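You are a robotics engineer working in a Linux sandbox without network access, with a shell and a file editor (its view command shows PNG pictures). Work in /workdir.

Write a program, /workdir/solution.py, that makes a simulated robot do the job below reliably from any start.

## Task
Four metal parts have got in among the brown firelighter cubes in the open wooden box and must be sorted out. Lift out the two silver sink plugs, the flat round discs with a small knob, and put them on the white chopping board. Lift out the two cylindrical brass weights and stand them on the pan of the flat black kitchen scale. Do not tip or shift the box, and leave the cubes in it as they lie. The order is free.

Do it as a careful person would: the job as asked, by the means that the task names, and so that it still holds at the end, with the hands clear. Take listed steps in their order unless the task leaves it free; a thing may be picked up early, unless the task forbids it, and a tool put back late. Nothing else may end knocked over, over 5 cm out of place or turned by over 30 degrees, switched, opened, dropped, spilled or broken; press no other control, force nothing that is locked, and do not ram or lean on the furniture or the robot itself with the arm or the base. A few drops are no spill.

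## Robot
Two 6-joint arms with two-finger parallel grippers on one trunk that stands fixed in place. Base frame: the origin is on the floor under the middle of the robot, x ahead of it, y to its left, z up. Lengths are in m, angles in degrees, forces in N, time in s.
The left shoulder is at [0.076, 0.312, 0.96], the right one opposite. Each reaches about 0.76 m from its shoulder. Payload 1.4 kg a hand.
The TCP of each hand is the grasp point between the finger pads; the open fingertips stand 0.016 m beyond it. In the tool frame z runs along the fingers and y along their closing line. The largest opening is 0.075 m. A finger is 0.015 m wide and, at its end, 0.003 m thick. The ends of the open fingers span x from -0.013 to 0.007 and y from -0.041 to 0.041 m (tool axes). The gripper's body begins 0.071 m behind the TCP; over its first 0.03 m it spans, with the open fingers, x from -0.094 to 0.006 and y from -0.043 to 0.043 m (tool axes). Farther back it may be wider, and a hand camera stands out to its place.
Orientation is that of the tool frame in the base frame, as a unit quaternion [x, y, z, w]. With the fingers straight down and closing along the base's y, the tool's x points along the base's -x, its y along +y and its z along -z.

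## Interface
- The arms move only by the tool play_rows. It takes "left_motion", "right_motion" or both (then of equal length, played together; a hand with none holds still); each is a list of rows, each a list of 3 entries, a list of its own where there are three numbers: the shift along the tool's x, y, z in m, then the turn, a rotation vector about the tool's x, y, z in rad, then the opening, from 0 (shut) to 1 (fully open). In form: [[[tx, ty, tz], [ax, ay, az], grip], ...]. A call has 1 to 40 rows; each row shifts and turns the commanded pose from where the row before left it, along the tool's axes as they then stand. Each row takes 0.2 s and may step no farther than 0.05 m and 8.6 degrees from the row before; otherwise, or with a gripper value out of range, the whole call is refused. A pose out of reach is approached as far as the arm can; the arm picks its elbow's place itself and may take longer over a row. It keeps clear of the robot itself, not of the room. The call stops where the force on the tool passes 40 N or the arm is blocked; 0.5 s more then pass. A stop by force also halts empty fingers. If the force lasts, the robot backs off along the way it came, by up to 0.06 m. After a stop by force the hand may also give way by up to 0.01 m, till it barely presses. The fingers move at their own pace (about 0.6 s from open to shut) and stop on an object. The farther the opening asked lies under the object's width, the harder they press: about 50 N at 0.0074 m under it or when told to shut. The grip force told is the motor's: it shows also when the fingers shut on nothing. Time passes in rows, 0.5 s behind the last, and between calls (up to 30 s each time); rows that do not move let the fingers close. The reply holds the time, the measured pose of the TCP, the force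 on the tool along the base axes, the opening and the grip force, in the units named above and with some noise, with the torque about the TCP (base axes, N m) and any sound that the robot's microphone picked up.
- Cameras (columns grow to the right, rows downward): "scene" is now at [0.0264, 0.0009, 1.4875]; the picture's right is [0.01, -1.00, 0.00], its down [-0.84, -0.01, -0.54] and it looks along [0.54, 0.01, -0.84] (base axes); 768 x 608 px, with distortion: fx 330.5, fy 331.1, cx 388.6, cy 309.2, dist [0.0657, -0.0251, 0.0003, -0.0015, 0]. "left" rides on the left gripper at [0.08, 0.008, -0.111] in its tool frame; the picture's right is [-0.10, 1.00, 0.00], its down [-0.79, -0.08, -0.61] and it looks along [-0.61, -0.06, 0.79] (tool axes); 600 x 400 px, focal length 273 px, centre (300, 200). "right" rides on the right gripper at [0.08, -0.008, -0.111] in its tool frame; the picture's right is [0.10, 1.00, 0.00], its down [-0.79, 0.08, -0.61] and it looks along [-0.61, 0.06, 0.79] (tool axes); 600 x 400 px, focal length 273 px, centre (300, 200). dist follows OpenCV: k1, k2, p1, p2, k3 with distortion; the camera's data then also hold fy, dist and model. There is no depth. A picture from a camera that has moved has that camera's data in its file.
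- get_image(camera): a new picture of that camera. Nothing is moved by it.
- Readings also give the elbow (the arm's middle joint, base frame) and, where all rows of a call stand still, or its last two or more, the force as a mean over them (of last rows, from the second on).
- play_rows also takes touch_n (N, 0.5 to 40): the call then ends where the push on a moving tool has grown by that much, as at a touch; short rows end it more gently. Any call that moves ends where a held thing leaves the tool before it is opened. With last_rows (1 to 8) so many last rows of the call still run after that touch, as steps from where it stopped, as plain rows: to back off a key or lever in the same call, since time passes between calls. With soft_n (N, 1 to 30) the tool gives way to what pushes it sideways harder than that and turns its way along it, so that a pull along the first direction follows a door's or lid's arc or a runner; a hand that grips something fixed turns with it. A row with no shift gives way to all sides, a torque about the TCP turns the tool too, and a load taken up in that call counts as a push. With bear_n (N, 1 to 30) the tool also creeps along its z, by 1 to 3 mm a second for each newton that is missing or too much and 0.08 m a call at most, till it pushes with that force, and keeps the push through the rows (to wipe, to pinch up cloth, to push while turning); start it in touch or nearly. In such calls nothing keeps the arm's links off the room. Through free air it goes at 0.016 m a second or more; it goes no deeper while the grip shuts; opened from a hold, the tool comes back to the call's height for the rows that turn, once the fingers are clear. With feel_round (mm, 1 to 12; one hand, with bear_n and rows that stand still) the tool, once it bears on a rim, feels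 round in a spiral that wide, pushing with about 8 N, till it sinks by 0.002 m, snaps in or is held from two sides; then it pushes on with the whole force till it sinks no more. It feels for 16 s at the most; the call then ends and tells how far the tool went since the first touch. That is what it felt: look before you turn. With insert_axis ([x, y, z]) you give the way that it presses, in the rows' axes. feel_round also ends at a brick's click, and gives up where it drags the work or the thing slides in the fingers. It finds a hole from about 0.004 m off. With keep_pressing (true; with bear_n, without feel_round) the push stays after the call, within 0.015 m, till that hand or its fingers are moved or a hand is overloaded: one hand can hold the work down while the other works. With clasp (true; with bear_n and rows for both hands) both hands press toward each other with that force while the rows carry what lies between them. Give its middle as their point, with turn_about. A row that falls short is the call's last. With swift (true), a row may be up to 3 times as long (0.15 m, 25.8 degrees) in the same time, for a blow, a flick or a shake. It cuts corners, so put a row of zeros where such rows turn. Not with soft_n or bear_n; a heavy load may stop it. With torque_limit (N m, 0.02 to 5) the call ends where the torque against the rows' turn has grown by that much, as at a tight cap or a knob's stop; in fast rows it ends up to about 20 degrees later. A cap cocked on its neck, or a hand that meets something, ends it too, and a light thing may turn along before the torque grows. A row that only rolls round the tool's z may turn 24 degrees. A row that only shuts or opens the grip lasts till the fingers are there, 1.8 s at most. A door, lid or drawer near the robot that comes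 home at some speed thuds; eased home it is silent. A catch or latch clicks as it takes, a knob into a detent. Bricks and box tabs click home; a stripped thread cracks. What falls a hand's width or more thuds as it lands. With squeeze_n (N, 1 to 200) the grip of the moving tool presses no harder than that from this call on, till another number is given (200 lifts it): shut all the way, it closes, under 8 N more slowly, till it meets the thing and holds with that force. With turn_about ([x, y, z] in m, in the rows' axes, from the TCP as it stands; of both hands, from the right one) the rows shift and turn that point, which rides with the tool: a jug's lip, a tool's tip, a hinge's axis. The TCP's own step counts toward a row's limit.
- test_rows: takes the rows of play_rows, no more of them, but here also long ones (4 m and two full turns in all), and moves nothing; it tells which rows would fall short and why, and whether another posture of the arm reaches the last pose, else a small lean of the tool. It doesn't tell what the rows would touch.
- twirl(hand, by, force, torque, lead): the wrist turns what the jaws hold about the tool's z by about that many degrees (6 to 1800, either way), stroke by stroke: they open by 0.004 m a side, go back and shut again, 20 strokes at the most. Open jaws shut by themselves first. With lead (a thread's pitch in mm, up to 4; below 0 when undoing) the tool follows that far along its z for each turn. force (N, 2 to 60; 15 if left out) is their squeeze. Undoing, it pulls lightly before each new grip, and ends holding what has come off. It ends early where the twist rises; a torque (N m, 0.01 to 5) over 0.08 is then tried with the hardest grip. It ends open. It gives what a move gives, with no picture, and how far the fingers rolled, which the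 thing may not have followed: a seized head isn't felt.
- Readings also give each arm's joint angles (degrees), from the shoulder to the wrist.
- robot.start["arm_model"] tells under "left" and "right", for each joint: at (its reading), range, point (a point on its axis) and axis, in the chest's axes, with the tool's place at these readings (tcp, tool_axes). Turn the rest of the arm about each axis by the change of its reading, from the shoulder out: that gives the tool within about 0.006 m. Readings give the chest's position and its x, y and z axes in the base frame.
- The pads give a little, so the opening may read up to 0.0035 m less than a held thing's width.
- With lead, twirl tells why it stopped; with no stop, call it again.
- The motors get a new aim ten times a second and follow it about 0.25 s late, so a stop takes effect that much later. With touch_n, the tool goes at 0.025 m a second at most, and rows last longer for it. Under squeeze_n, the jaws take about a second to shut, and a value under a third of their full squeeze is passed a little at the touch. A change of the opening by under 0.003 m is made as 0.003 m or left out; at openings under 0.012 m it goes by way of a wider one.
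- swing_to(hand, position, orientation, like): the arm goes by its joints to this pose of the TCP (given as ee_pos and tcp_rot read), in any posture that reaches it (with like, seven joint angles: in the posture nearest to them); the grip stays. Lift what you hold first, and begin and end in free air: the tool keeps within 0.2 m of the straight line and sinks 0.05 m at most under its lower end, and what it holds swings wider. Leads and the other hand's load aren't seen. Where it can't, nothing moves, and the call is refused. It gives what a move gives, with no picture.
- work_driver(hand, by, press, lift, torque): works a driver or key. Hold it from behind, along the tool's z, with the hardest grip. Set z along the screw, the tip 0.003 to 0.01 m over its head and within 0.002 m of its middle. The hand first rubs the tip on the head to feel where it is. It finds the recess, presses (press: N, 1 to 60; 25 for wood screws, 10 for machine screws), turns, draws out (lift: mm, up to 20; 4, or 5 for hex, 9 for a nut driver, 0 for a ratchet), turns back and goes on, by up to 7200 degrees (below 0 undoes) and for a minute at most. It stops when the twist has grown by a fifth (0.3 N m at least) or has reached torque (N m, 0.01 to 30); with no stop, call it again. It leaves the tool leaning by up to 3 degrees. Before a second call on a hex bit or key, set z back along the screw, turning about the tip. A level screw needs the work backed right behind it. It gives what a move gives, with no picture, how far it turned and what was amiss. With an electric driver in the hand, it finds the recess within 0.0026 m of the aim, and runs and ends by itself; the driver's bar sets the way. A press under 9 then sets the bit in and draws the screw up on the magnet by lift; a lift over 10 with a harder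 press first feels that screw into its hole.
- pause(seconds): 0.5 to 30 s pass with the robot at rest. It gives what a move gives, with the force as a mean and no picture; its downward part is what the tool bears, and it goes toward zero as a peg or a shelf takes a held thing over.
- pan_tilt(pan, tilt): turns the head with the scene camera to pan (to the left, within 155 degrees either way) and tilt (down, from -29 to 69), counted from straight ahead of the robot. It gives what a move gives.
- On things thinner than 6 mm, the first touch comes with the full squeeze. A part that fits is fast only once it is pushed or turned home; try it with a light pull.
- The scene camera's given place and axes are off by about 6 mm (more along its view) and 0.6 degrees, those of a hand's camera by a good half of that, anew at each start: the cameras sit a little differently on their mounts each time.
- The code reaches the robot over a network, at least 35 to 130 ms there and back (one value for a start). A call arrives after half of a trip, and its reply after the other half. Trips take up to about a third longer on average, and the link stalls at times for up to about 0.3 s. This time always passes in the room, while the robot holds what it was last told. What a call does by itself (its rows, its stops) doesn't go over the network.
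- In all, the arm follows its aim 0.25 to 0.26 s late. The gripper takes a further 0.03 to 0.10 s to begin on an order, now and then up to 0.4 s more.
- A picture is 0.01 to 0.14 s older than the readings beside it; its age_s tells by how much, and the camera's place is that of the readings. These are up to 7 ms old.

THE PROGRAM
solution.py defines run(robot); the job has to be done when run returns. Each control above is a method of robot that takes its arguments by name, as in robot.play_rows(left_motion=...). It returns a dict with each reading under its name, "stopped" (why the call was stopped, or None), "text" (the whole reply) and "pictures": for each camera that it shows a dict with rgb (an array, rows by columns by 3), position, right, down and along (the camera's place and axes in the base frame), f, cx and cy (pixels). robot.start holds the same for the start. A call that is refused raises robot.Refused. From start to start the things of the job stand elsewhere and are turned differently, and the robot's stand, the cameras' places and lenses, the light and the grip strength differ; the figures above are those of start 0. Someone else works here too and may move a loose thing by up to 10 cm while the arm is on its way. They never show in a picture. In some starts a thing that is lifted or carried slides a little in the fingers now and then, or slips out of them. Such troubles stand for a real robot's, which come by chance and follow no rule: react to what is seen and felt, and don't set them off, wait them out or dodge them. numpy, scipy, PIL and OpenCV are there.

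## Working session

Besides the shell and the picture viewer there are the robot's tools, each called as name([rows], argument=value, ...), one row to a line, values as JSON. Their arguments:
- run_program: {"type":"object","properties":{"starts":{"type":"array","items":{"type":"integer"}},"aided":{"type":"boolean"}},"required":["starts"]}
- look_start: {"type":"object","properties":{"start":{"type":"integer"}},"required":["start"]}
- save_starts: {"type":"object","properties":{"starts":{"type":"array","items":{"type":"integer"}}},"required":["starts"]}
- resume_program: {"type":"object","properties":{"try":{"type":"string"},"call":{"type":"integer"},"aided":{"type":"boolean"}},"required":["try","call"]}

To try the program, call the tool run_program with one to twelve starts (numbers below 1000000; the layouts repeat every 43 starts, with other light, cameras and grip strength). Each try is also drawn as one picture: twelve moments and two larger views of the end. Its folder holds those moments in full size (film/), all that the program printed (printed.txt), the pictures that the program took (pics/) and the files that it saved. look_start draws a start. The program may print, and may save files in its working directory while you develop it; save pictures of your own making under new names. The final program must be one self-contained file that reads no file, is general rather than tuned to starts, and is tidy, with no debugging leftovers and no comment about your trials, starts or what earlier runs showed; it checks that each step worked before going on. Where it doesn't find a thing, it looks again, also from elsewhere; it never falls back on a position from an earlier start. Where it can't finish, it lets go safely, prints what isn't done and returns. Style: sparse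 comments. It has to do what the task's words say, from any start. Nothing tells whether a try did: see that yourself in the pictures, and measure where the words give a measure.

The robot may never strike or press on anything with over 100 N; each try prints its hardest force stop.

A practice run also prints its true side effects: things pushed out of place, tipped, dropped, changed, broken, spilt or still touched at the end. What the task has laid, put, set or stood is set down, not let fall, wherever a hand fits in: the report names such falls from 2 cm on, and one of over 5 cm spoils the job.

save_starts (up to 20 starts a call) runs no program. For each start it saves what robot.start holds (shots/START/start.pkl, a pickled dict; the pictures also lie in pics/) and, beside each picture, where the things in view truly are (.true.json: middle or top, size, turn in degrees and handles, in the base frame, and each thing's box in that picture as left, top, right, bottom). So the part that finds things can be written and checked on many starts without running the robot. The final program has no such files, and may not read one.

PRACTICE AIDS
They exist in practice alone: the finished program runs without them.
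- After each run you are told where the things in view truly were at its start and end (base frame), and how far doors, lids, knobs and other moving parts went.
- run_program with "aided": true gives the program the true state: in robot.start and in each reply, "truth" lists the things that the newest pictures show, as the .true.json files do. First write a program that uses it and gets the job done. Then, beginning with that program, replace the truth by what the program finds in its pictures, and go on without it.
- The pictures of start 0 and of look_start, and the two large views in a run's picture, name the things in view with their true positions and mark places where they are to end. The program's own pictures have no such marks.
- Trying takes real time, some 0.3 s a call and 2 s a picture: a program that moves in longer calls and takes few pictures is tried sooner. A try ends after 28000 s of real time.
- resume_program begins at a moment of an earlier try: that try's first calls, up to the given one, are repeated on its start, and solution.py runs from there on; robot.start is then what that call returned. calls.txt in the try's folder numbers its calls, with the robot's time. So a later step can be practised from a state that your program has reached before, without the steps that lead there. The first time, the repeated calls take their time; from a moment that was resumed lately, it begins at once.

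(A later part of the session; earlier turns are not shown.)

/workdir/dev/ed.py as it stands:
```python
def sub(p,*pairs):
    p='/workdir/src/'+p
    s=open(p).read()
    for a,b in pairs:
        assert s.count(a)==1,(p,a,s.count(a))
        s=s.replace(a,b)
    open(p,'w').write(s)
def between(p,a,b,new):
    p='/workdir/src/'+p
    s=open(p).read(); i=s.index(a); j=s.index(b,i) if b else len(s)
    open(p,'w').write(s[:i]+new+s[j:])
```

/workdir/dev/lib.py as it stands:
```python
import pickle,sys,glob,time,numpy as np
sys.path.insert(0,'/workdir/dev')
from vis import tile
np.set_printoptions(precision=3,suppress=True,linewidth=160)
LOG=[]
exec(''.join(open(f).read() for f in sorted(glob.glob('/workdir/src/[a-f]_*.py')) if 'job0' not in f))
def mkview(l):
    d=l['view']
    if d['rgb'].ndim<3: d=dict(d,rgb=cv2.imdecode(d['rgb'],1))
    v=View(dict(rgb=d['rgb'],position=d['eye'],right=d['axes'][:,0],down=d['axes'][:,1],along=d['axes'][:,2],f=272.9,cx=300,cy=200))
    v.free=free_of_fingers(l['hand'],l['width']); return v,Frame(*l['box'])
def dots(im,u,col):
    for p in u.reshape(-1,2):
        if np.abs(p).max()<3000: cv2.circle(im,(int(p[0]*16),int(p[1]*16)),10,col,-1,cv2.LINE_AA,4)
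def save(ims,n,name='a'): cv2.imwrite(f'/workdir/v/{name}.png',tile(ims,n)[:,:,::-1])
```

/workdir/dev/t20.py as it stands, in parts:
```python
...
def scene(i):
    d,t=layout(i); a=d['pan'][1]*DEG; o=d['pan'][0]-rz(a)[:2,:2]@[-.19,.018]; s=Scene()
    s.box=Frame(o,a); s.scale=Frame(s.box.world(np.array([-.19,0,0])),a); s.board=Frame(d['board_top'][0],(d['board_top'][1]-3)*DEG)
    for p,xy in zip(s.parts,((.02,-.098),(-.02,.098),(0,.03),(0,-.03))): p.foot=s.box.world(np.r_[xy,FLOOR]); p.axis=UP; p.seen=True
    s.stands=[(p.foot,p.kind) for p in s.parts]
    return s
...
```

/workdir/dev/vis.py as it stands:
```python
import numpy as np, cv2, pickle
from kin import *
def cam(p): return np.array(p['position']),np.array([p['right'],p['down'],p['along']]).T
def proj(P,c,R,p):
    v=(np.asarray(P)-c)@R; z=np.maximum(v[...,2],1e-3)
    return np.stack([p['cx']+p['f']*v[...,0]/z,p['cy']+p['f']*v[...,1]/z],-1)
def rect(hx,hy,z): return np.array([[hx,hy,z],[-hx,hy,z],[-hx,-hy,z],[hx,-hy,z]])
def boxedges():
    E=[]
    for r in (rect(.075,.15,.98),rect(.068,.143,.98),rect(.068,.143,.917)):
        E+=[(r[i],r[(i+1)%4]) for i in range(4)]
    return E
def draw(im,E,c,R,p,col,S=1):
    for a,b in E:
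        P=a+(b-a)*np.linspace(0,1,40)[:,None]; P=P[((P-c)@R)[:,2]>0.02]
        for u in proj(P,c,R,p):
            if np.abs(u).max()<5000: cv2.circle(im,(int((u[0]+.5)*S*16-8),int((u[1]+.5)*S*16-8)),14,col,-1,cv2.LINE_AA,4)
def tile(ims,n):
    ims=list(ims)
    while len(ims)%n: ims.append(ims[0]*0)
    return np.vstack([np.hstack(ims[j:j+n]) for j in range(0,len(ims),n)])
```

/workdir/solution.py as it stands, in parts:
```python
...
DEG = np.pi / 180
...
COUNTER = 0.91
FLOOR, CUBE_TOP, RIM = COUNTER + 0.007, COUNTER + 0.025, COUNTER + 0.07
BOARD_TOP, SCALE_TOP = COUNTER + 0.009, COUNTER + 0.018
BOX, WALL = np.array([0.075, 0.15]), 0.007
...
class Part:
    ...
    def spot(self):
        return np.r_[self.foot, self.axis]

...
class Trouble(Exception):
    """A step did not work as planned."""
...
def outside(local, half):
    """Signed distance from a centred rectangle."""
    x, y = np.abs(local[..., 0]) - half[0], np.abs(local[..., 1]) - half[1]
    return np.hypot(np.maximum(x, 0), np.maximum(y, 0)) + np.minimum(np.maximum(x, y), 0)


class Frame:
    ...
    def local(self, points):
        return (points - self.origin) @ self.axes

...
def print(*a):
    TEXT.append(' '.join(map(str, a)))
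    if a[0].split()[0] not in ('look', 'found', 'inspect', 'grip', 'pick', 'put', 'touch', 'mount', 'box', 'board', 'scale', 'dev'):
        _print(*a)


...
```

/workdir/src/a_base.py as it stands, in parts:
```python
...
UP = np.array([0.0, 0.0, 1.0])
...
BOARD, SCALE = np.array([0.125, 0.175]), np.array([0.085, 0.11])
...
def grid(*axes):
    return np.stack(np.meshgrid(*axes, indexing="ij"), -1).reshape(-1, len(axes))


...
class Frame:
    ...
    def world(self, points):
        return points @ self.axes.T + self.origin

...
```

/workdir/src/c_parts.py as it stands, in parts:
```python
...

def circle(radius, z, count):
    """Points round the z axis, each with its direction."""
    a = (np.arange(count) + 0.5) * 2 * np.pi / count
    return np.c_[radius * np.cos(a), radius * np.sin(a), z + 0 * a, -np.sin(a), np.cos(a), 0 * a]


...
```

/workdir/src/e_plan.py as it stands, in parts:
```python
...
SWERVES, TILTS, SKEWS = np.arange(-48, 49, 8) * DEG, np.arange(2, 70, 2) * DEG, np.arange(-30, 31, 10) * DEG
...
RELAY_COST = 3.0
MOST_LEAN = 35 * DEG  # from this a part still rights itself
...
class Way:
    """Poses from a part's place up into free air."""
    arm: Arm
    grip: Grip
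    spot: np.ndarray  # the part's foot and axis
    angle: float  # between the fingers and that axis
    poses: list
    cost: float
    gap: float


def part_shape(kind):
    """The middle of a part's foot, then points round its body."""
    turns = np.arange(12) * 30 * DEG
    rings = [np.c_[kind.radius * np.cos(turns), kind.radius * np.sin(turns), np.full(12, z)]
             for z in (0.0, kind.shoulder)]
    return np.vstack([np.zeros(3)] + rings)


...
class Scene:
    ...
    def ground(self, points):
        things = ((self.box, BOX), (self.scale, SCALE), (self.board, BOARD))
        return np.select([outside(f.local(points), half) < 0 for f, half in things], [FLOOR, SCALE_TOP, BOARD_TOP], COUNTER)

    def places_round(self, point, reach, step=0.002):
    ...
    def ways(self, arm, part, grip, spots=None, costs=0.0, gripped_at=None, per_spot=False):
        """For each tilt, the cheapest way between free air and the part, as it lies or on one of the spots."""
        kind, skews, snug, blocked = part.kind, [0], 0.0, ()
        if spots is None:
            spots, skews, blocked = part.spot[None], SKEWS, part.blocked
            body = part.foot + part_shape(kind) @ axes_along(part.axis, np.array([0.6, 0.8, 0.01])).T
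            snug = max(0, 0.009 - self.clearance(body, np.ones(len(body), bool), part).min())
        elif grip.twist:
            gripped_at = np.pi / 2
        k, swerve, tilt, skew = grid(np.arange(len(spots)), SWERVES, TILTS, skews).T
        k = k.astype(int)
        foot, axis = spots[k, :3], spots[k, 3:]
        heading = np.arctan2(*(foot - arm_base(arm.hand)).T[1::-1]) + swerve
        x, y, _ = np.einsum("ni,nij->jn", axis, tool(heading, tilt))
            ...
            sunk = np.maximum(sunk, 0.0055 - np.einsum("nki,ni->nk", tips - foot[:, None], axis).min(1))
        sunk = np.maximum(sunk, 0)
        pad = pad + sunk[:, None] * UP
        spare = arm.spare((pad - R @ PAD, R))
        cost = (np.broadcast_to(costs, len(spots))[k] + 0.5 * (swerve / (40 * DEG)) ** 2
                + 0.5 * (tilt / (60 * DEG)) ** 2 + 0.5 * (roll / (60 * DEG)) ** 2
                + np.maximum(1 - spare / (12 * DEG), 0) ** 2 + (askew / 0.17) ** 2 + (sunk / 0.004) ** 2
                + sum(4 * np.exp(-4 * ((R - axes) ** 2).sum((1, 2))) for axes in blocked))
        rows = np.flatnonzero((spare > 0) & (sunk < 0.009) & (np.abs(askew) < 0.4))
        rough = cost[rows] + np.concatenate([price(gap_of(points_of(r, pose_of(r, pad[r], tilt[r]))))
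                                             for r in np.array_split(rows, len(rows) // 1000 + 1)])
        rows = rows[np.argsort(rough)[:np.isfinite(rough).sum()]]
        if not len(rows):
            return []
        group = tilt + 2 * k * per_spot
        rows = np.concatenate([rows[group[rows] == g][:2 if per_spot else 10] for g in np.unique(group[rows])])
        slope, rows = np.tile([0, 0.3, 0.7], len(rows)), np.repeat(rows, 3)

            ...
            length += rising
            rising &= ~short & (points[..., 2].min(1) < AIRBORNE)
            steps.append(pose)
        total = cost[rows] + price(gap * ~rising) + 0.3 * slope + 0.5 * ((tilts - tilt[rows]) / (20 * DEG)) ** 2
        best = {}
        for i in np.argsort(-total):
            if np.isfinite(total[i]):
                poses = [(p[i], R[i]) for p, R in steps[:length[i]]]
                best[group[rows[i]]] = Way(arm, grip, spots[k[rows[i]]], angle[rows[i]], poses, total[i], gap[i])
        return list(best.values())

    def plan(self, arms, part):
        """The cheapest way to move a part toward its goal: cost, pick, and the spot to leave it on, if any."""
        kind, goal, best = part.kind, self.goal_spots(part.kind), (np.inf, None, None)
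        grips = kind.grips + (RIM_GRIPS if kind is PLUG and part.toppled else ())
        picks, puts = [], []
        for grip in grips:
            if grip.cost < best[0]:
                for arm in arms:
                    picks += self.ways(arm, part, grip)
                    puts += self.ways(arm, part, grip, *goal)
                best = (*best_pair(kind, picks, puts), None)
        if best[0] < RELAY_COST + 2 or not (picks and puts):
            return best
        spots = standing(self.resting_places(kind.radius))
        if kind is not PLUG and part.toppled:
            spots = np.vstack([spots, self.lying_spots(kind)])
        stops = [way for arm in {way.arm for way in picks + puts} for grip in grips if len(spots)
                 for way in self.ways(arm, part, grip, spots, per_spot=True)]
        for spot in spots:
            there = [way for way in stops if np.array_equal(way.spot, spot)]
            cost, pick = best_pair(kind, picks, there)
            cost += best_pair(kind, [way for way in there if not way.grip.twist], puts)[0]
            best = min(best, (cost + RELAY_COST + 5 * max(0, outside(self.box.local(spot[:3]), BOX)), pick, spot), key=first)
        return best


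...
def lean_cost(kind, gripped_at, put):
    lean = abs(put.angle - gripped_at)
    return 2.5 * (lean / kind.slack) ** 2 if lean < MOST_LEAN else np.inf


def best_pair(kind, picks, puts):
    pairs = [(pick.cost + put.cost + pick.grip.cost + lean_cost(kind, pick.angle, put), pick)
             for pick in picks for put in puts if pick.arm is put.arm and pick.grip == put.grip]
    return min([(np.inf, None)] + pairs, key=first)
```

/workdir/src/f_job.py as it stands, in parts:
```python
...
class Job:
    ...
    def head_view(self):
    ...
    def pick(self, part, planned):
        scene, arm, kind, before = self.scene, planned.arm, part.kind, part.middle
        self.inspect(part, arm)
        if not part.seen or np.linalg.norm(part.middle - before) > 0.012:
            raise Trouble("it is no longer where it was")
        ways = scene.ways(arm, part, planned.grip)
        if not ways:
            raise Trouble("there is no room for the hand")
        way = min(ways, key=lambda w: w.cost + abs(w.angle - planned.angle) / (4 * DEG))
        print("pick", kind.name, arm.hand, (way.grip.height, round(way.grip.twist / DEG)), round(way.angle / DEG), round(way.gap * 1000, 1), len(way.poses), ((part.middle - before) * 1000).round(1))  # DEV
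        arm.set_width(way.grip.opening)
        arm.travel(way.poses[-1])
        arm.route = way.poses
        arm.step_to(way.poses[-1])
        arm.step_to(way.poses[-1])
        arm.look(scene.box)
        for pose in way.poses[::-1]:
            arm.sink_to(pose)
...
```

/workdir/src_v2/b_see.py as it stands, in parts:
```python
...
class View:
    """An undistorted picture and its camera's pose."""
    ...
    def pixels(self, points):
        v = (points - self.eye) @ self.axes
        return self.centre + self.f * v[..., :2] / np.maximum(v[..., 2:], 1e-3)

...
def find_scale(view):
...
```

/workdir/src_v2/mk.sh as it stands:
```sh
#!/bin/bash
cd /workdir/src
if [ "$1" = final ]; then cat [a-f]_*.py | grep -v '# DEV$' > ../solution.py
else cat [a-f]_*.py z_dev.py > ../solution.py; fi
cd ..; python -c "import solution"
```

```bash
cd /workdir; python - <<'E'
import sys; sys.path.insert(0,'dev')
from ed import *
sub('f_job.py',("""        ways = scene.ways(arm, part, planned.grip)
        if not ways:
            raise Trouble("there is no room for the hand")
""","""        ways = [way for way in scene.ways(arm, part, planned.grip) if abs(way.angle - planned.angle) < 20 * DEG]
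        if not ways:
            raise Trouble("there is no room for the hand")
"""),
("""        if not ways:
            raise Trouble("there is no room to set it down")
        way = min(ways, key=lambda w: w.cost + lean_cost(kind, picked.angle, w))
""","""        way = min(ways, key=lambda w: w.cost + lean_cost(kind, picked.angle, w), default=None)
        if way is None or abs(way.angle - picked.angle) > MOST_LEAN:
            raise Trouble("there is no room to set it down")
"""))
sub('e_plan.py',("""            spots, skews, blocked = part.spot[None], SKEWS, part.blocked
""","""            spots, blocked = part.spot[None], part.blocked
            skews = np.r_[SKEWS, SKEWS + np.pi] if part.toppled and not grip.twist else SKEWS
"""),
("""        rows = np.flatnonzero((spare > 0) & (sunk < 0.009) & (np.abs(askew) < 0.4))
""","""        past_body = (grip.height > kind.shoulder) & (np.abs(angle) > 105 * DEG)
        rows = np.flatnonzero((spare > 0) & (sunk < 0.009) & (np.abs(askew) < 0.4) & ~past_body)
"""),
('''    turns = np.arange(12) * 30 * DEG
    rings = [np.c_[kind.radius * np.cos(turns), kind.radius * np.sin(turns), np.full(12, z)]
             for z in (0.0, kind.shoulder)]
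    return np.vstack([np.zeros(3)] + rings)
''','''    return np.vstack([np.zeros(3)] + [circle(kind.radius, z, 12)[:, :3] for z in (0.0, kind.shoulder)])
'''))
sub('c_parts.py',("    a = (np.arange(count) + 0.5) * 2 * np.pi / count\n","    a = np.arange(count) * 2 * np.pi / count\n"))
E
src/mk.sh final; wc -l solution.py; awk 'length>120{print FILENAME": "FNR": "length}' solution.py; python -m pyflakes solution.py 2>&1 | head; grep -n "DEV\|LOG\|STEPS\|open(" solution.py; cd dev; cat t21b.py | head -30
```

```text
1401 solution.py
solution.py: 944: 124
solution.py: 1136: 125
python3.13: No module named pyflakes
from t20 import *
for i in map(int,sys.argv[1:]):
    s=scene(i); t0=time.time(); line=f'{i:2d}'
    for k,n in zip((1,2,3,0),('p2','H','L','p1')):
        p=s.parts[k]; line+=f' |{n}'
        for leg in range(2):
            c,pi,spot=s.plan(arms,p)
            if pi is None: line+=' ---'; break
            spots=s.goal_spots(p.kind) if spot is None else (spot[None],0)
            pu=min(s.ways(pi.arm,p,pi.grip,*spots,pi.angle),key=lambda w:w.cost+lean_cost(p.kind,pi.angle,w))
            line+=f' {pi.arm.hand[0]}{p.kind.grips.index(pi.grip)}:{c:.1f}({pi.angle/DEG:.0f}/{pu.angle/DEG:.0f} {pi.gap*1000:.0f}/{pu.gap*1000:.0f})'
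            pass
            p.foot,p.axis=pu.spot[:3],pu.spot[3:]
            if spot is None: break
            line+=str((s.box.local(spot[:3])[:2]*100).round().astype(int))
    print(line,round(time.time()-t0,1),flush=True)
```

```bash
cd /workdir; python - <<'E'
import sys; sys.path.insert(0,'dev')
from ed import *
sub('c_parts.py',("    a = np.arange(count) * 2 * np.pi / count\n","    a = (np.arange(count) + phase) * 2 * np.pi / count\n"),
("def circle(radius, z, count):","def circle(radius, z, count, phase=0.5):"))
sub('e_plan.py',("circle(kind.radius, z, 12)[:, :3]","circle(kind.radius, z, 12, 0)[:, :3]"),
("""        return np.select([outside(f.local(points), half) < 0 for f, half in things], [FLOOR, SCALE_TOP, BOARD_TOP], COUNTER)
""","""        over = [outside(frame.local(points), half) < 0 for frame, half in things]
        return np.select(over, [FLOOR, SCALE_TOP, BOARD_TOP], COUNTER)
"""),
("""            cost += best_pair(kind, [way for way in there if not way.grip.twist], puts)[0]
            best = min(best, (cost + RELAY_COST + 5 * max(0, outside(self.box.local(spot[:3]), BOX)), pick, spot), key=first)
""","""            cost += best_pair(kind, [way for way in there if not way.grip.twist], puts)[0]
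            cost += RELAY_COST + 5 * max(0, outside(self.box.local(spot[:3]), BOX))
            best = min(best, (cost, pick, spot), key=first)
"""))
E
src/mk.sh final; awk 'length>120{print FILENAME": "FNR": "length}' solution.py
python - <<'E'
import ast,collections
src=open('/workdir/solution.py').read(); t=ast.parse(src)
loads=collections.Counter(n.id for n in ast.walk(t) if isinstance(n,ast.Name) and isinstance(n.ctx,ast.Load))
attrs=collections.Counter(n.attr for n in ast.walk(t) if isinstance(n,ast.Attribute) and isinstance(n.ctx,ast.Load))
for n in ast.walk(t):
    if isinstance(n,(ast.FunctionDef,ast.ClassDef)) and not loads[n.name] and not attrs[n.name]: print('unused def',n.name)
    if isinstance(n,ast.Attribute) and isinstance(n.ctx,ast.Store) and not attrs[n.attr]: print('unused attr',n.attr)
    if isinstance(n,ast.FunctionDef):
        L={m.id for m in ast.walk(n) if isinstance(m,ast.Name) and isinstance(m.ctx,ast.Load)}
        S={m.id for m in ast.walk(n) if isinstance(m,ast.Name) and isinstance(m.ctx,ast.Store)}|{a.arg for a in n.args.args}
        if S-L-{'_','self'}: print(n.name,S-L-{'_','self'})
for n in t.body:
    for m in ast.walk(n) if isinstance(n,(ast.Assign,)) else []:
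        if isinstance(m,ast.Name) and isinstance(m.ctx,ast.Store) and not loads[m.id] and m.id!='_': print('unused global',m.id)
for n in ast.walk(t):
    if isinstance(n,ast.AnnAssign) and not attrs[n.target.id]: print('unused field',n.target.id)
E
cd dev; timeout 500 python t21b.py 0 5 13 18 28 30 2>&1 | cut -c1-220
```

```text
unused def run
unused def __init__
unused def __init__
unused def __init__
unused def __init__
unused def __init__
unused field gap
 0 |p2 l0:1.2(42/48 11/17) |H l0:0.6(40/40 12/20) |L l0:0.6(40/42 11/13) |p1 l0:6.4(24/24 12/11)[-2 10] r0:2.8(48/46 9/30) 14.2
 5 |p2 r0:1.8(42/42 10/36) |H l0:0.6(40/40 11/21) |L l0:0.7(42/44 12/12) |p1 l0:4.7(26/32 11/13)[ 0 21] r0:0.4(34/34 26/39) 14.7
13 |p2 l0:0.7(40/44 12/37) |H l0:0.5(38/38 12/24) |L l0:0.5(42/42 12/14) |p1 l0:3.7(16/18 11/13)[ 3 21] r0:0.1(20/20 26/43) 16.9
18 |p2 r0:0.7(32/32 10/40) |H l2:6.1(56/58 10/11) |L r2:7.4(54/56 11/12) |p1 l0:7.4(32/44 10/11)[-2 10] r0:0.8(32/32 10/40) 19.6
28 |p2 l0:0.6(40/42 12/15) |H l0:1.5(44/48 10/13) |L l0:2.0(42/48 11/10) |p1 l0:5.4(32/56 10/21) 10.7
30 |p2 r0:1.4(42/42 10/36) |H l0:0.7(40/40 10/22) |L l0:0.7(42/44 12/12) |p1 l0:4.7(24/24 11/11)[-2 10] r0:1.4(42/42 10/36) 15.5
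```

```bash
cd /workdir; python - <<'E'
import sys; sys.path.insert(0,'dev')
from ed import *
sub('e_plan.py',("    cost: float\n    gap: float\n","    cost: float\n"),("poses, total[i], gap[i])","poses, total[i])"))
s=open('src/f_job.py').read().replace(" round(way.gap * 1000, 1),","")
open('src/f_job.py','w').write(s)
E
src/mk.sh final; cp -r src src_v3; grep -n "print(" solution.py
```

```text
1201:                print(f"The {name} has moved.")
1357:                print(f"The {part.kind.name} is still in the hand: {trouble}.")
1375:            print(f"The {part.kind.name} has to be tried again: {trouble}.")
1390:                print(f"Looking round was cut short: {trouble}.")
1399:        print(f"Stopped: {trouble}.")
1402:            print(f"Not done: a {part.kind.name} is not on the {part.kind.goal}.")
```

run_program(starts=[200,201,202,203,204,205,206,207,208,209])

```text
start 200: the program ran to its end; ended at 466 s after 365 calls; force stops 0; side effects: none; picture: runs/045_start200/film.png
truly, at the start (base frame, m): plug middle [0.518, 0.278, 0.93], turned 90.0 degrees; chopping board top [0.617, -0.166, 0.919], turned -177.0 degrees; plug middle [0.558, 0.082, 0.93], turned 90.0 degrees; two hundred gram weight middle [0.538, 0.15, 0.94], turned 90.0 degrees; kitchen scale pan top [0.728, 0.162, 0.928], turned 180.0 degrees; hundred gram weight middle [0.538, 0.21, 0.935], turned 90.0 degrees; chopping board middle [0.617, -0.166, 0.914], turned -180.0 degrees; kindling box middle [0.538, 0.18, 0.945], turned -180.0 degrees; firelighter cube middle [0.583, 0.28, 0.926], turned 90.0 degrees; firelighter cube middle [0.583, 0.21, 0.926], turned 90.0 degrees; kitchen scale tare button middle [0.673, 0.266, 0.929], slid to -0.0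 (shut 0.0, open 0.002); kitchen scale middle [0.728, 0.18, 0.919], turned 180.0 degrees; island chest top drawer middle [0.76, -0.066, 0.785], slid to 0.0 (shut 0.0, open 0.44)
truly, at the end (base frame, m): plug middle [0.558, -0.061, 0.932], turned 55.0 degrees; chopping board top [0.617, -0.166, 0.919], turned -177.0 degrees; plug middle [0.559, -0.164, 0.932], turned 51.0 degrees; two hundred gram weight middle [0.703, 0.192, 0.951], turned 73.0 degrees; kitchen scale pan top [0.728, 0.162, 0.928], turned -180.0 degrees; hundred gram weight middle [0.682, 0.146, 0.946], turned 87.0 degrees; firelighter cube middle [0.583, 0.28, 0.926], turned 90.0 degrees; kindling box middle [0.538, 0.18, 0.945], turned -180.0 degrees; firelighter cube middle [0.583, 0.21, 0.926], turned 90.0 degrees
truly, parts that move: kitchen scale tare button slides from 0 (shut) to 2 (open) mm: -0 at the start, -0 to -0 on the way, -0 at the end; island chest top drawer slides from 0 (shut) to 440 (open) mm: 0 at the start, 0 to 0 on the way, 0 at the end; island chest second drawer slides from 0 (shut) to 440 (open) mm: 0 at the start, 0 to 0 on the way, 0 at the end
The plug has to be tried again: it is not in the fingers.

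start 201: the program ran to its end; ended at 424 s after 323 calls; force stops 0; side effects: none; picture: runs/045_start201/film.png
truly, at the start (base frame, m): plug middle [0.5, 0.328, 0.93], turned 90.0 degrees; chopping board top [0.633, -0.139, 0.919], turned 83.0 degrees; plug middle [0.54, 0.132, 0.93], turned 90.0 degrees; two hundred gram weight middle [0.52, 0.2, 0.94], turned 90.0 degrees; kitchen scale pan top [0.71, 0.212, 0.928], turned 180.0 degrees; hundred gram weight middle [0.52, 0.26, 0.935], turned 90.0 degrees; chopping board middle [0.633, -0.139, 0.914], turned 80.0 degrees; firelighter cube middle [0.565, 0.33, 0.926], turned 90.0 degrees; kindling box middle [0.52, 0.23, 0.945], turned -180.0 degrees; firelighter cube middle [0.565, 0.26, 0.926], turned 90.0 degrees
truly, at the end (base frame, m): plug middle [0.53, -0.183, 0.932], turned 42.0 degrees; chopping board top [0.633, -0.139, 0.919], turned 83.0 degrees; plug middle [0.543, -0.064, 0.932], turned 66.0 degrees; two hundred gram weight middle [0.669, 0.183, 0.951], turned 92.0 degrees; kitchen scale pan top [0.71, 0.212, 0.928], turned -180.0 degrees; hundred gram weight middle [0.685, 0.228, 0.946], turned 81.0 degrees; firelighter cube middle [0.565, 0.33, 0.926], turned 90.0 degrees; firelighter cube middle [0.475, 0.2, 0.926], turned 90.0 degrees; kindling box middle [0.52, 0.23, 0.945], turned -180.0 degrees; firelighter cube middle [0.565, 0.26, 0.926], turned 90.0 degrees; kitchen scale tare button middle [0.655, 0.316, 0.929], slid to -0.0 (shut 0.0, open 0.002)
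truly, parts that move: kitchen scale tare button slides from 0 (shut) to 2 (open) mm: -0 at the start, -0 to -0 on the way, -0 at the end; island chest top drawer slides from 0 (shut) to 440 (open) mm: 0 at the start, 0 to 0 on the way, 0 at the end; island chest second drawer slides from 0 (shut) to 440 (open) mm: 0 at the start, 0 to 0 on the way, 0 at the end; island chest third drawer slides from 0 (shut) to 440 (open) mm: 0 at the start, 0 to 0 on the way, 0 at the end

start 202: the program ran to its end; ended at 473 s after 356 calls; force stops 0; side effects: none; picture: runs/045_start202/film.png
truly, at the start (base frame, m): plug middle [0.47, 0.239, 0.93], turned 90.0 degrees; chopping board top [0.632, -0.251, 0.919], turned 27.0 degrees; plug middle [0.51, 0.043, 0.93], turned 90.0 degrees; two hundred gram weight middle [0.49, 0.111, 0.94], turned 90.0 degrees; kitchen scale pan top [0.68, 0.123, 0.928], turned -180.0 degrees; hundred gram weight middle [0.49, 0.171, 0.935], turned 90.0 degrees; firelighter cube middle [0.445, 0.111, 0.926], turned 90.0 degrees; firelighter cube middle [0.535, 0.241, 0.926], turned 90.0 degrees; kindling box middle [0.49, 0.141, 0.945], turned -180.0 degrees; firelighter cube middle [0.535, 0.171, 0.926], turned 90.0 degrees; kitchen scale tare button middle [0.625, 0.227, 0.929], slid to -0.0 (shut 0.0, open 0.002); kitchen scale middle [0.68, 0.141, 0.919], turned -180.0 degrees
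truly, at the end (base frame, m): plug middle [0.526, -0.156, 0.932], turned 60.0 degrees; chopping board top [0.632, -0.251, 0.919], turned 27.0 degrees; plug middle [0.563, -0.212, 0.932], turned 116.0 degrees; two hundred gram weight middle [0.651, 0.091, 0.951], turned 71.0 degrees; kitchen scale pan top [0.68, 0.123, 0.928], turned -180.0 degrees; hundred gram weight middle [0.651, 0.152, 0.946], turned 85.0 degrees; firelighter cube middle [0.535, 0.241, 0.926], turned 90.0 degrees; kindling box middle [0.49, 0.141, 0.945], turned -180.0 degrees; firelighter cube middle [0.445, 0.111, 0.926], turned 90.0 degrees; firelighter cube middle [0.535, 0.171, 0.926], turned 90.0 degrees; kitchen scale tare button middle [0.625, 0.227, 0.929], slid to -0.0 (shut 0.0, open 0.002); chopping board middle [0.632, -0.251, 0.914], turned 24.0 degrees
truly, parts that move: kitchen scale tare button slides from 0 (shut) to 2 (open) mm: -0 at the start, -0 to -0 on the way, -0 at the end; island chest top drawer slides from 0 (shut) to 440 (open) mm: 0 at the start, 0 to 0 on the way, 0 at the end
The plug has to be tried again: it is not in the fingers.

start 203: the program ran to its end; ended at 376 s after 284 calls; force stops 0; side effects: none; picture: runs/045_start203/film.png
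truly, at the start (base frame, m): plug middle [0.47, 0.238, 0.93], turned 90.0 degrees; chopping board top [0.613, -0.169, 0.919], turned 94.0 degrees; plug middle [0.51, 0.042, 0.93], turned 90.0 degrees; two hundred gram weight middle [0.49, 0.11, 0.94], turned 90.0 degrees; kitchen scale pan top [0.68, 0.122, 0.928], turned -180.0 degrees; hundred gram weight middle [0.49, 0.17, 0.935], turned 90.0 degrees; firelighter cube middle [0.535, 0.24, 0.926], turned 90.0 degrees; kindling box middle [0.49, 0.14, 0.945], turned -180.0 degrees; firelighter cube middle [0.535, 0.17, 0.926], turned 90.0 degrees; kitchen scale tare button middle [0.625, 0.226, 0.929], slid to -0.0 (shut 0.0, open 0.002); kitchen scale middle [0.68, 0.14, 0.919], turned -180.0 degrees
truly, at the end (base frame, m): plug middle [0.553, -0.162, 0.932], turned 31.0 degrees; chopping board top [0.613, -0.169, 0.919], turned 94.0 degrees; plug middle [0.502, -0.109, 0.932], turned 75.0 degrees; two hundred gram weight middle [0.648, 0.091, 0.951], turned 79.0 degrees; kitchen scale pan top [0.68, 0.122, 0.928], turned -180.0 degrees; hundred gram weight middle [0.648, 0.152, 0.946], turned 85.0 degrees; firelighter cube middle [0.535, 0.24, 0.926], turned 90.0 degrees; kindling box middle [0.49, 0.14, 0.945], turned 180.0 degrees; firelighter cube middle [0.445, 0.11, 0.926], turned 90.0 degrees; firelighter cube middle [0.535, 0.17, 0.926], turned 90.0 degrees; kitchen scale tare button middle [0.625, 0.226, 0.929], slid to -0.0 (shut 0.0, open 0.002)
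truly, parts that move: kitchen scale tare button slides from 0 (shut) to 2 (open) mm: -0 at the start, -0 to -0 on the way, -0 at the end; island chest top drawer slides from 0 (shut) to 440 (open) mm: 0 at the start, 0 to 0 on the way, 0 at the end

start 204: the program ran to its end; ended at 420 s after 297 calls; force stops 0; side effects: none; picture: runs/045_start204/film.png
truly, at the start (base frame, m): plug middle [0.393, 0.178, 0.93], turned 90.0 degrees; chopping board top [0.586, -0.283, 0.919], turned -79.0 degrees; plug middle [0.433, -0.018, 0.93], turned 90.0 degrees; two hundred gram weight middle [0.413, 0.05, 0.94], turned 90.0 degrees; kitchen scale pan top [0.603, 0.062, 0.928], turned 180.0 degrees; hundred gram weight middle [0.413, 0.11, 0.935], turned 90.0 degrees; firelighter cube middle [0.458, 0.18, 0.926], turned 90.0 degrees; kindling box middle [0.413, 0.08, 0.945], turned -180.0 degrees; firelighter cube middle [0.458, 0.11, 0.926], turned 90.0 degrees; firelighter cube middle [0.368, 0.05, 0.926], turned 90.0 degrees; kitchen scale tare button middle [0.548, 0.166, 0.929], slid to -0.0 (shut 0.0, open 0.002); kitchen scale middle [0.603, 0.08, 0.919], turned 180.0 degrees; chopping board middle [0.586, -0.283, 0.914], turned -82.0 degrees
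truly, at the end (base frame, m): plug middle [0.538, -0.34, 0.932], turned -9.0 degrees; chopping board top [0.586, -0.283, 0.919], turned -79.0 degrees; plug middle [0.474, -0.238, 0.932], turned 44.0 degrees; two hundred gram weight middle [0.578, 0.029, 0.951], turned 89.0 degrees; kitchen scale pan top [0.603, 0.062, 0.928], turned -180.0 degrees; hundred gram weight middle [0.575, 0.092, 0.946], turned 96.0 degrees; firelighter cube middle [0.458, 0.18, 0.926], turned 90.0 degrees; chopping board middle [0.586, -0.283, 0.914], turned -82.0 degrees; firelighter cube middle [0.458, 0.11, 0.926], turned 90.0 degrees; kindling box middle [0.413, 0.08, 0.945], turned 180.0 degrees; kitchen scale tare button middle [0.548, 0.166, 0.929], slid to -0.0 (shut 0.0, open 0.002); firelighter cube middle [0.368, 0.05, 0.926], turned 90.0 degrees
truly, parts that move: kitchen scale tare button slides from 0 (shut) to 2 (open) mm: -0 at the start, -0 to -0 on the way, -0 at the end; island chest top drawer slides from 0 (shut) to 440 (open) mm: 0 at the start, 0 to 0 on the way, 0 at the end

start 205: the program ran to its end; ended at 758 s after 475 calls; force stops 0; side effects: none; picture: runs/045_start205/film.png
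truly, at the start (base frame, m): plug middle [0.47, 0.212, 0.93], turned 90.0 degrees; chopping board top [0.69, -0.234, 0.919], turned 96.0 degrees; plug middle [0.51, 0.016, 0.93], turned 90.0 degrees; two hundred gram weight middle [0.49, 0.084, 0.94], turned 90.0 degrees; kitchen scale pan top [0.68, 0.096, 0.928], turned -180.0 degrees; hundred gram weight middle [0.49, 0.144, 0.935], turned 90.0 degrees; firelighter cube middle [0.535, 0.214, 0.926], turned 90.0 degrees; kindling box middle [0.49, 0.114, 0.945], turned -180.0 degrees; firelighter cube middle [0.535, 0.144, 0.926], turned 90.0 degrees; kitchen scale tare button middle [0.625, 0.2, 0.929], slid to -0.0 (shut 0.0, open 0.002); kitchen scale middle [0.68, 0.114, 0.919], turned -180.0 degrees
truly, at the end (base frame, m): plug middle [0.531, -0.021, 0.993], turned 44.0 degrees; chopping board top [0.69, -0.234, 0.919], turned 96.0 degrees; plug middle [0.584, -0.182, 0.932], turned 118.0 degrees; two hundred gram weight middle [0.651, 0.063, 0.951], turned 71.0 degrees; kitchen scale pan top [0.68, 0.096, 0.928], turned -180.0 degrees; hundred gram weight middle [0.65, 0.125, 0.946], turned 80.0 degrees; firelighter cube middle [0.535, 0.214, 0.926], turned 90.0 degrees; kindling box middle [0.49, 0.114, 0.945], turned -180.0 degrees; firelighter cube middle [0.535, 0.144, 0.926], turned 90.0 degrees; firelighter cube middle [0.445, 0.084, 0.926], turned 90.0 degrees
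truly, parts that move: kitchen scale tare button slides from 0 (shut) to 2 (open) mm: -0 at the start, -0 to -0 on the way, -0 at the end; island chest top drawer slides from 0 (shut) to 440 (open) mm: 0 at the start, 0 to 0 on the way, 0 at the end
The plug has to be tried again: the right arm stopped: stopped in row 6 (right hand): the held thing left the tool; the commanded pose is now the measured one.
The plug has to be tried again: it is no longer where it was.
Not done: a plug is not on the board.

start 206: the program ran to its end; ended at 420 s after 267 calls; force stops 0; side effects: none; picture: runs/045_start206/film.png
truly, at the start (base frame, m): plug middle [0.735, 0.153, 0.93], turned 45.0 degrees; chopping board top [0.565, -0.299, 0.919], turned 59.0 degrees; plug middle [0.624, -0.013, 0.93], turned 45.0 degrees; two hundred gram weight middle [0.658, 0.049, 0.94], turned 45.0 degrees; kitchen scale pan top [0.801, -0.077, 0.928], turned 135.0 degrees; hundred gram weight middle [0.701, 0.091, 0.935], turned 45.0 degrees; chopping board middle [0.565, -0.299, 0.914], turned 56.0 degrees; firelighter cube middle [0.626, 0.081, 0.926], turned 45.0 degrees; kindling box middle [0.68, 0.07, 0.945], turned 135.0 degrees; island chest top drawer middle [0.632, -0.231, 0.785], slid to 0.0 (shut 0.0, open 0.44); firelighter cube middle [0.733, 0.059, 0.926], turned 45.0 degrees; firelighter cube middle [0.782, 0.109, 0.926], turned 45.0 degrees; island chest second drawer middle [0.632, -0.231, 0.655], slid to 0.0 (shut 0.0, open 0.44)
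truly, at the end (base frame, m): plug middle [0.735, 0.153, 0.93], turned 45.0 degrees; chopping board top [0.565, -0.299, 0.919], turned 59.0 degrees; plug middle [0.515, -0.196, 0.932], turned 45.0 degrees; two hundred gram weight middle [0.658, 0.049, 0.94], turned 45.0 degrees; kitchen scale pan top [0.801, -0.077, 0.928], turned 135.0 degrees; hundred gram weight middle [0.741, -0.077, 0.946], turned 40.0 degrees; chopping board middle [0.565, -0.299, 0.914], turned 56.0 degrees
truly, parts that move: island chest top drawer slides from 0 (shut) to 440 (open) mm: 0 at the start, 0 to 0 on the way, 0 at the end; island chest second drawer slides from 0 (shut) to 440 (open) mm: 0 at the start, 0 to 0 on the way, 0 at the end; kitchen scale tare button slides from 0 (shut) to 2 (open) mm: -0 at the start, -0 to -0 on the way, -0 at the end; island chest third drawer slides from 0 (shut) to 440 (open) mm: 0 at the start, 0 to 0 on the way, 0 at the end
Not done: a plug is not on the board.
Not done: a large weight is not on the scale.

start 207: the program ran to its end; ended at 506 s after 363 calls; force stops 0; side effects: none; picture: runs/045_start207/film.png
truly, at the start (base frame, m): plug middle [0.47, 0.171, 0.93], turned 90.0 degrees; chopping board top [0.675, -0.242, 0.919], turned 90.0 degrees; plug middle [0.51, -0.025, 0.93], turned 90.0 degrees; two hundred gram weight middle [0.49, 0.043, 0.94], turned 90.0 degrees; kitchen scale pan top [0.68, 0.055, 0.928], turned 180.0 degrees; hundred gram weight middle [0.49, 0.103, 0.935], turned 90.0 degrees; chopping board middle [0.675, -0.242, 0.914], turned 87.0 degrees; island chest top drawer middle [0.61, -0.116, 0.785], slid to 0.0 (shut 0.0, open 0.44); firelighter cube middle [0.535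, 0.173, 0.926], turned 90.0 degrees; island chest second drawer middle [0.61, -0.116, 0.655], slid to 0.0 (shut 0.0, open 0.44)
truly, at the end (base frame, m): plug middle [0.573, -0.18, 0.932], turned 79.0 degrees; chopping board top [0.675, -0.242, 0.919], turned 90.0 degrees; plug middle [0.565, -0.292, 0.932], turned 99.0 degrees; two hundred gram weight middle [0.636, 0.038, 0.951], turned 80.0 degrees; kitchen scale pan top [0.68, 0.055, 0.928], turned -180.0 degrees; hundred gram weight middle [0.655, 0.082, 0.946], turned 70.0 degrees; firelighter cube middle [0.535, 0.173, 0.926], turned 90.0 degrees
truly, parts that move: island chest top drawer slides from 0 (shut) to 440 (open) mm: 0 at the start, 0 to 0 on the way, 0 at the end; island chest second drawer slides from 0 (shut) to 440 (open) mm: 0 at the start, 0 to 0 on the way, 0 at the end; kitchen scale tare button slides from 0 (shut) to 2 (open) mm: -0 at the start, -0 to -0 on the way, -0 at the end

start 208: the program ran to its end; ended at 486 s after 368 calls; force stops 0; side effects: none; picture: runs/045_start208/film.png
truly, at the start (base frame, m): plug middle [0.391, 0.228, 0.93], turned 90.0 degrees; chopping board top [0.708, -0.217, 0.919], turned 178.0 degrees; plug middle [0.431, 0.032, 0.93], turned 90.0 degrees; two hundred gram weight middle [0.411, 0.1, 0.94], turned 90.0 degrees; kitchen scale pan top [0.601, 0.112, 0.928], turned 180.0 degrees; hundred gram weight middle [0.411, 0.16, 0.935], turned 90.0 degrees; firelighter cube middle [0.456, 0.23, 0.926], turned 90.0 degrees; chopping board middle [0.708, -0.217, 0.914], turned 175.0 degrees; island chest top drawer middle [0.61, -0.116, 0.785], slid to 0.0 (shut 0.0, open 0.44); kindling box middle [0.411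, 0.13, 0.945], turned -180.0 degrees; firelighter cube middle [0.456, 0.16, 0.926], turned 90.0 degrees; firelighter cube middle [0.366, 0.1, 0.926], turned 90.0 degrees; kitchen scale tare button middle [0.546, 0.216, 0.929], slid to -0.0 (shut 0.0, open 0.002); island chest second drawer middle [0.61, -0.116, 0.655], slid to 0.0 (shut 0.0, open 0.44)
truly, at the end (base frame, m): plug middle [0.651, -0.209, 0.932], turned -14.0 degrees; chopping board top [0.708, -0.217, 0.919], turned 178.0 degrees; plug middle [0.641, -0.313, 0.932], turned 2.0 degrees; two hundred gram weight middle [0.573, 0.143, 0.951], turned 103.0 degrees; kitchen scale pan top [0.601, 0.112, 0.928], turned -180.0 degrees; hundred gram weight middle [0.573, 0.08, 0.946], turned 89.0 degrees; firelighter cube middle [0.456, 0.23, 0.926], turned 90.0 degrees; firelighter cube middle [0.456, 0.16, 0.926], turned 90.0 degrees; kindling box middle [0.411, 0.13, 0.945], turned 180.0 degrees; kitchen scale tare button middle [0.546, 0.216, 0.929], slid to -0.0 (shut 0.0, open 0.002); firelighter cube middle [0.366, 0.1, 0.926], turned 90.0 degrees
truly, parts that move: island chest top drawer slides from 0 (shut) to 440 (open) mm: 0 at the start, 0 to 0 on the way, 0 at the end; kitchen scale tare button slides from 0 (shut) to 2 (open) mm: -0 at the start, -0 to -0 on the way, -0 at the end; island chest second drawer slides from 0 (shut) to 440 (open) mm: 0 at the start, 0 to 0 on the way, 0 at the end

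start 209: the program ran to its end; ended at 599 s after 433 calls; force stops 0; side effects: none; picture: runs/045_start209/film.png
truly, at the start (base frame, m): plug middle [0.388, 0.228, 0.93], turned 90.0 degrees; chopping board top [0.712, -0.212, 0.919], turned -87.0 degrees; plug middle [0.428, 0.032, 0.93], turned 90.0 degrees; two hundred gram weight middle [0.408, 0.1, 0.94], turned 90.0 degrees; kitchen scale pan top [0.598, 0.112, 0.928], turned -180.0 degrees; hundred gram weight middle [0.408, 0.16, 0.935], turned 90.0 degrees; firelighter cube middle [0.453, 0.23, 0.926], turned 90.0 degrees; firelighter cube middle [0.453, 0.16, 0.926], turned 90.0 degrees; kindling box middle [0.408, 0.13, 0.945], turned -180.0 degrees; island chest top drawer middle [0.61, -0.116, 0.785], slid to 0.0 (shut 0.0, open 0.44); chopping board middle [0.712, -0.212, 0.914], turned -90.0 degrees; firelighter cube middle [0.363, 0.1, 0.926], turned 90.0 degrees; kitchen scale tare button middle [0.543, 0.216, 0.929], slid to -0.0 (shut 0.0, open 0.002); island chest second drawer middle [0.61, -0.116, 0.655], slid to 0.0 (shut 0.0, open 0.44)
truly, at the end (base frame, m): plug middle [0.607, -0.147, 0.932], turned 11.0 degrees; chopping board top [0.712, -0.212, 0.919], turned -87.0 degrees; plug middle [0.609, -0.258, 0.932], turned 43.0 degrees; two hundred gram weight middle [0.571, 0.141, 0.951], turned 102.0 degrees; kitchen scale pan top [0.598, 0.112, 0.928], turned -180.0 degrees; hundred gram weight middle [0.572, 0.079, 0.946], turned 97.0 degrees; firelighter cube middle [0.453, 0.23, 0.926], turned 90.0 degrees; firelighter cube middle [0.453, 0.16, 0.926], turned 90.0 degrees; kindling box middle [0.408, 0.13, 0.945], turned 180.0 degrees; kitchen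 scale tare button middle [0.543, 0.216, 0.929], slid to -0.0 (shut 0.0, open 0.002); firelighter cube middle [0.363, 0.1, 0.926], turned 90.0 degrees
truly, parts that move: island chest top drawer slides from 0 (shut) to 440 (open) mm: 0 at the start, 0 to 0 on the way, 0 at the end; kitchen scale tare button slides from 0 (shut) to 2 (open) mm: -0 at the start, -0 to -0 on the way, -0 at the end; island chest second drawer slides from 0 (shut) to 440 (open) mm: 0 at the start, 0 to 0 on the way, 0 at the end
The plug has to be tried again: it is not in the fingers.
The scale has moved.
The plug is still in the hand: something has been moved.
The scale has moved.
```

View /workdir/runs/045_start205/film.png

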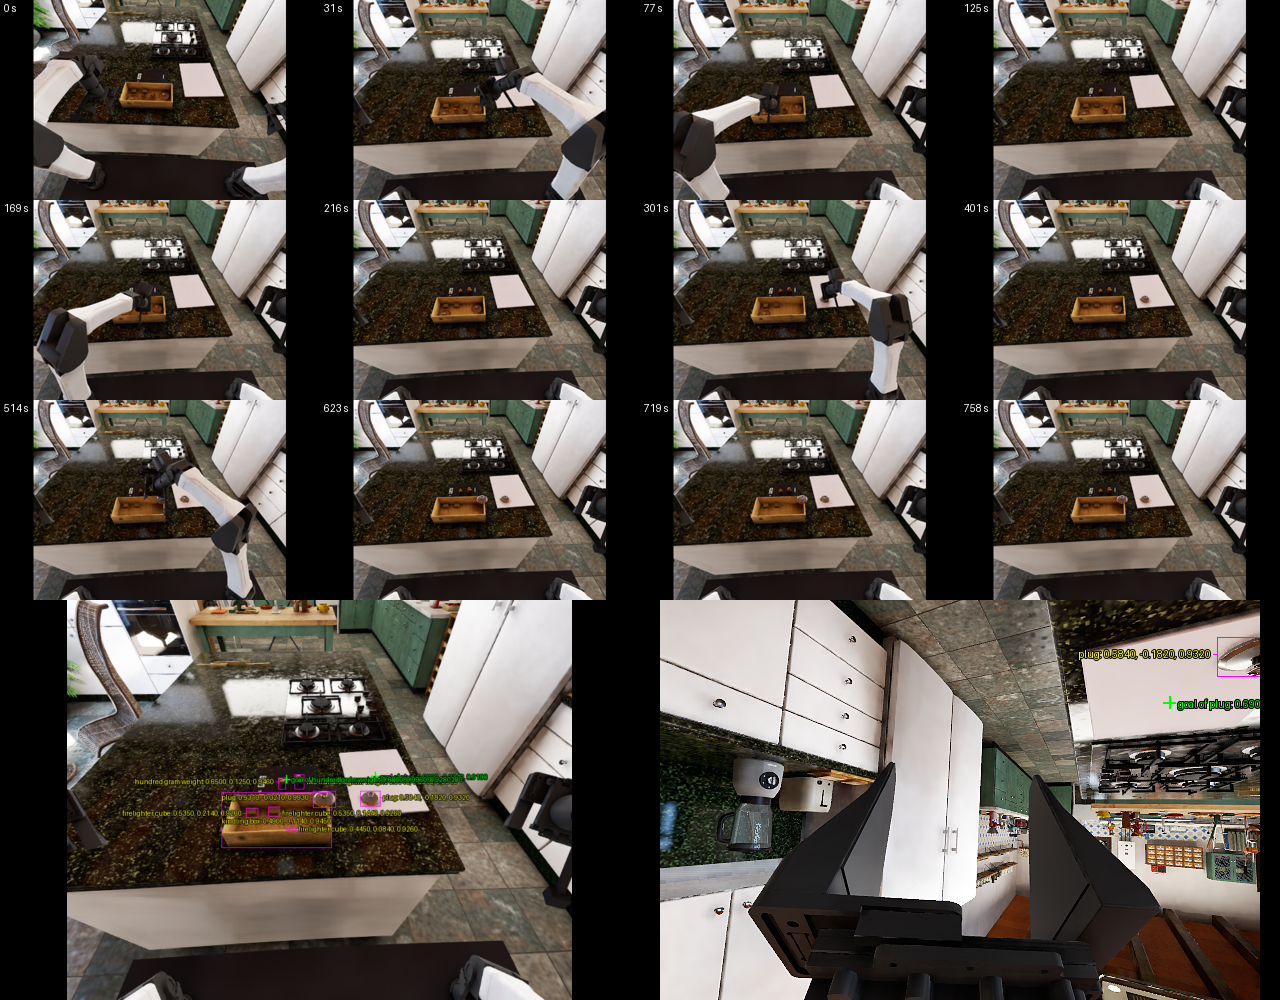

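```bash
cd /workdir; ls runs/045_start209/pics | grep scene.png | tr '\n' ' '; ls runs/045_start205/pics | grep png | tr '\n' ' ' | cut -c1-1500
```

```text
000_scene.png 007_scene.png 008_scene.png 074_scene.png 105_scene.png 147_scene.png 175_scene.png 218_scene.png 288_scene.png 318_scene.png 359_scene.png 362_scene.png 391_scene.png 439_scene.png 469_scene.png 000_left.png 000_right.png 000_scene.png 007_scene.png 008_scene.png 011_left.png 014_left.png 016_left.png 022_right.png 024_right.png 027_right.png 032_left.png 038_left.png 070_scene.png 098_scene.png 101_left.png 105_left.png 107_left.png 111_left.png 116_left.png 148_scene.png 177_scene.png 180_left.png 183_left.png 185_left.png 190_right.png 195_right.png 232_scene.png 261_scene.png 264_right.png 268_left.png 274_left.png 305_scene.png 334_scene.png 337_left.png 341_right.png 347_right.png 382_scene.png 385_right.png 387_right.png 389_right.png 392_right.png 394_right.png 397_right.png 401_left.png 403_left.png 405_left.png 409_right.png 412_right.png 414_right.png 416_scene.png 419_right.png 421_right.png 423_right.png 426_right.png 428_right.png 430_right.png 435_left.png 437_left.png 439_left.png 443_right.png 445_right.png 447_right.png 451_right.png 453_right.png 455_right.png 457_scene.png 460_right.png 462_right.png 464_right.png 468_left.png 470_left.png 472_left.png 477_right.png 479_right.png 481_right.png 483_scene.png 486_left.png 488_left.png 490_left.png 494_right.png 496_right.png 498_right.png 501_scene.png 504_left.png 506_left.png 508_left.png 512_right.png 514_right.png 516_right.png 
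```

```bash
cd /workdir/dev; cat > t67.py <<'E'
from lib import *
import json
from PIL import Image
def load(p):
    d=json.load(open(p.replace('.png','.json'))); d['rgb']=np.array(Image.open(p).convert('RGB')); return d
run=sys.argv[1]
fs=sorted(glob.glob(f'/workdir/runs/{run}/pics/*_scene.png'))[1:]
ims=[]
for p in fs:
    d=load(p)
    if 'f' not in d: print(d.keys())
    v=View(d); s=find_scale(v)
    print(p[-13:], None if s is None else (s.origin.round(3)[:2], round(s.yaw/DEG), round(float(s.score),2)))
    if s is not None and any(k in p for k in sys.argv[2:]):
        c=v.pixels(s.origin+SCALE_TOP*UP); S=3; M=np.array([[S,0,(70-c[0])*S],[0,S,(55-c[1])*S]],float)
        im=cv2.warpAffine(np.clip(255*(v.rgb/255)**.6,0,255).astype(np.uint8),M,(140*S,110*S),flags=cv2.INTER_CUBIC)
        o=grid([-1,-.5,0,.5,1],[-1,-.5,0,.5,1]); o=o[np.abs(o).max(1)==1]*SCALE
        dots(im,v.pixels(s.world(np.c_[o,np.full(len(o),SCALE_TOP)]))@M[:,:2].T+M[:,2],(0,255,0)); ims.append(im)
if ims: save(ims,3)
E
python t67.py 045_start209 318 359 391 2>&1 | grep -v "^scale"
```

```text
007_scene.png (array([0.61 , 0.135]), 180, 2.45)
008_scene.png (array([0.61 , 0.135]), 180, 2.44)
074_scene.png (array([0.61 , 0.135]), 180, 2.42)
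105_scene.png (array([0.61 , 0.136]), 180, 2.33)
147_scene.png (array([0.61 , 0.135]), 180, 2.18)
175_scene.png (array([0.61 , 0.136]), 180, 2.39)
218_scene.png (array([0.61 , 0.136]), 180, 2.36)
288_scene.png (array([0.61 , 0.136]), 180, 2.34)
318_scene.png (array([0.61 , 0.136]), 180, 2.37)
359_scene.png (array([0.61 , 0.135]), 180, 1.99)
362_scene.png (array([0.61 , 0.135]), 180, 1.99)
391_scene.png (array([0.61 , 0.136]), 180, 2.35)
439_scene.png (array([0.61 , 0.136]), 180, 2.37)
469_scene.png (array([0.61 , 0.136]), 180, 2.39)
```

```bash
cd /workdir/dev; cat > t68.py <<'E'
from lib import *
import lib, json
from PIL import Image
def load(p):
    d=json.load(open(p.replace('.png','.json'))); d['rgb']=np.array(Image.open(p).convert('RGB')); return d
run=sys.argv[1]
fs=sorted(glob.glob(f'/workdir/runs/{run}/pics/*_scene.png'))[1:]
class R:
    def get_image(s,camera): return dict(pictures=dict(scene=load(s.p)))
j=Job.__new__(Job); j.robot=R(); j.scene=Scene(); j.head_error=None
ims=[]
for p in fs:
    j.robot.p=p; v=j.head_view(); s=find_scale(v)
    print(p[-13:], None if s is None else (s.origin.round(3)[:2], round(s.yaw/DEG,1), round(float(s.score),2)))
    if s is not None and any(k in p for k in sys.argv[2:]):
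        c=v.pixels(s.origin+SCALE_TOP*UP); S=3; M=np.array([[S,0,(70-c[0])*S],[0,S,(55-c[1])*S]],float)
        im=cv2.warpAffine(np.clip(255*(v.rgb/255)**.6,0,255).astype(np.uint8),M,(140*S,110*S),flags=cv2.INTER_CUBIC)
        o=grid([-1,-.5,0,.5,1],[-1,-.5,0,.5,1]); o=o[np.abs(o).max(1)==1]*SCALE
        dots(im,v.pixels(s.world(np.c_[o,np.full(len(o),SCALE_TOP)]))@M[:,:2].T+M[:,2],(0,255,0)); ims.append(im)
if ims: save(ims,3)
E
python t68.py 045_start209 318 359 391 2>&1 | grep -v "^scale\|^box"
```

```text
Traceback (most recent call last):
  File "/workdir/dev/t68.py", line 13, in <module>
    j.robot.p=p; v=j.head_view(); s=find_scale(v)
                   ~~~~~~~~~~~^^
  File "<string>", line 1192, in head_view
NameError: name 'slim' is not defined. Did you mean: 'slice'?
```

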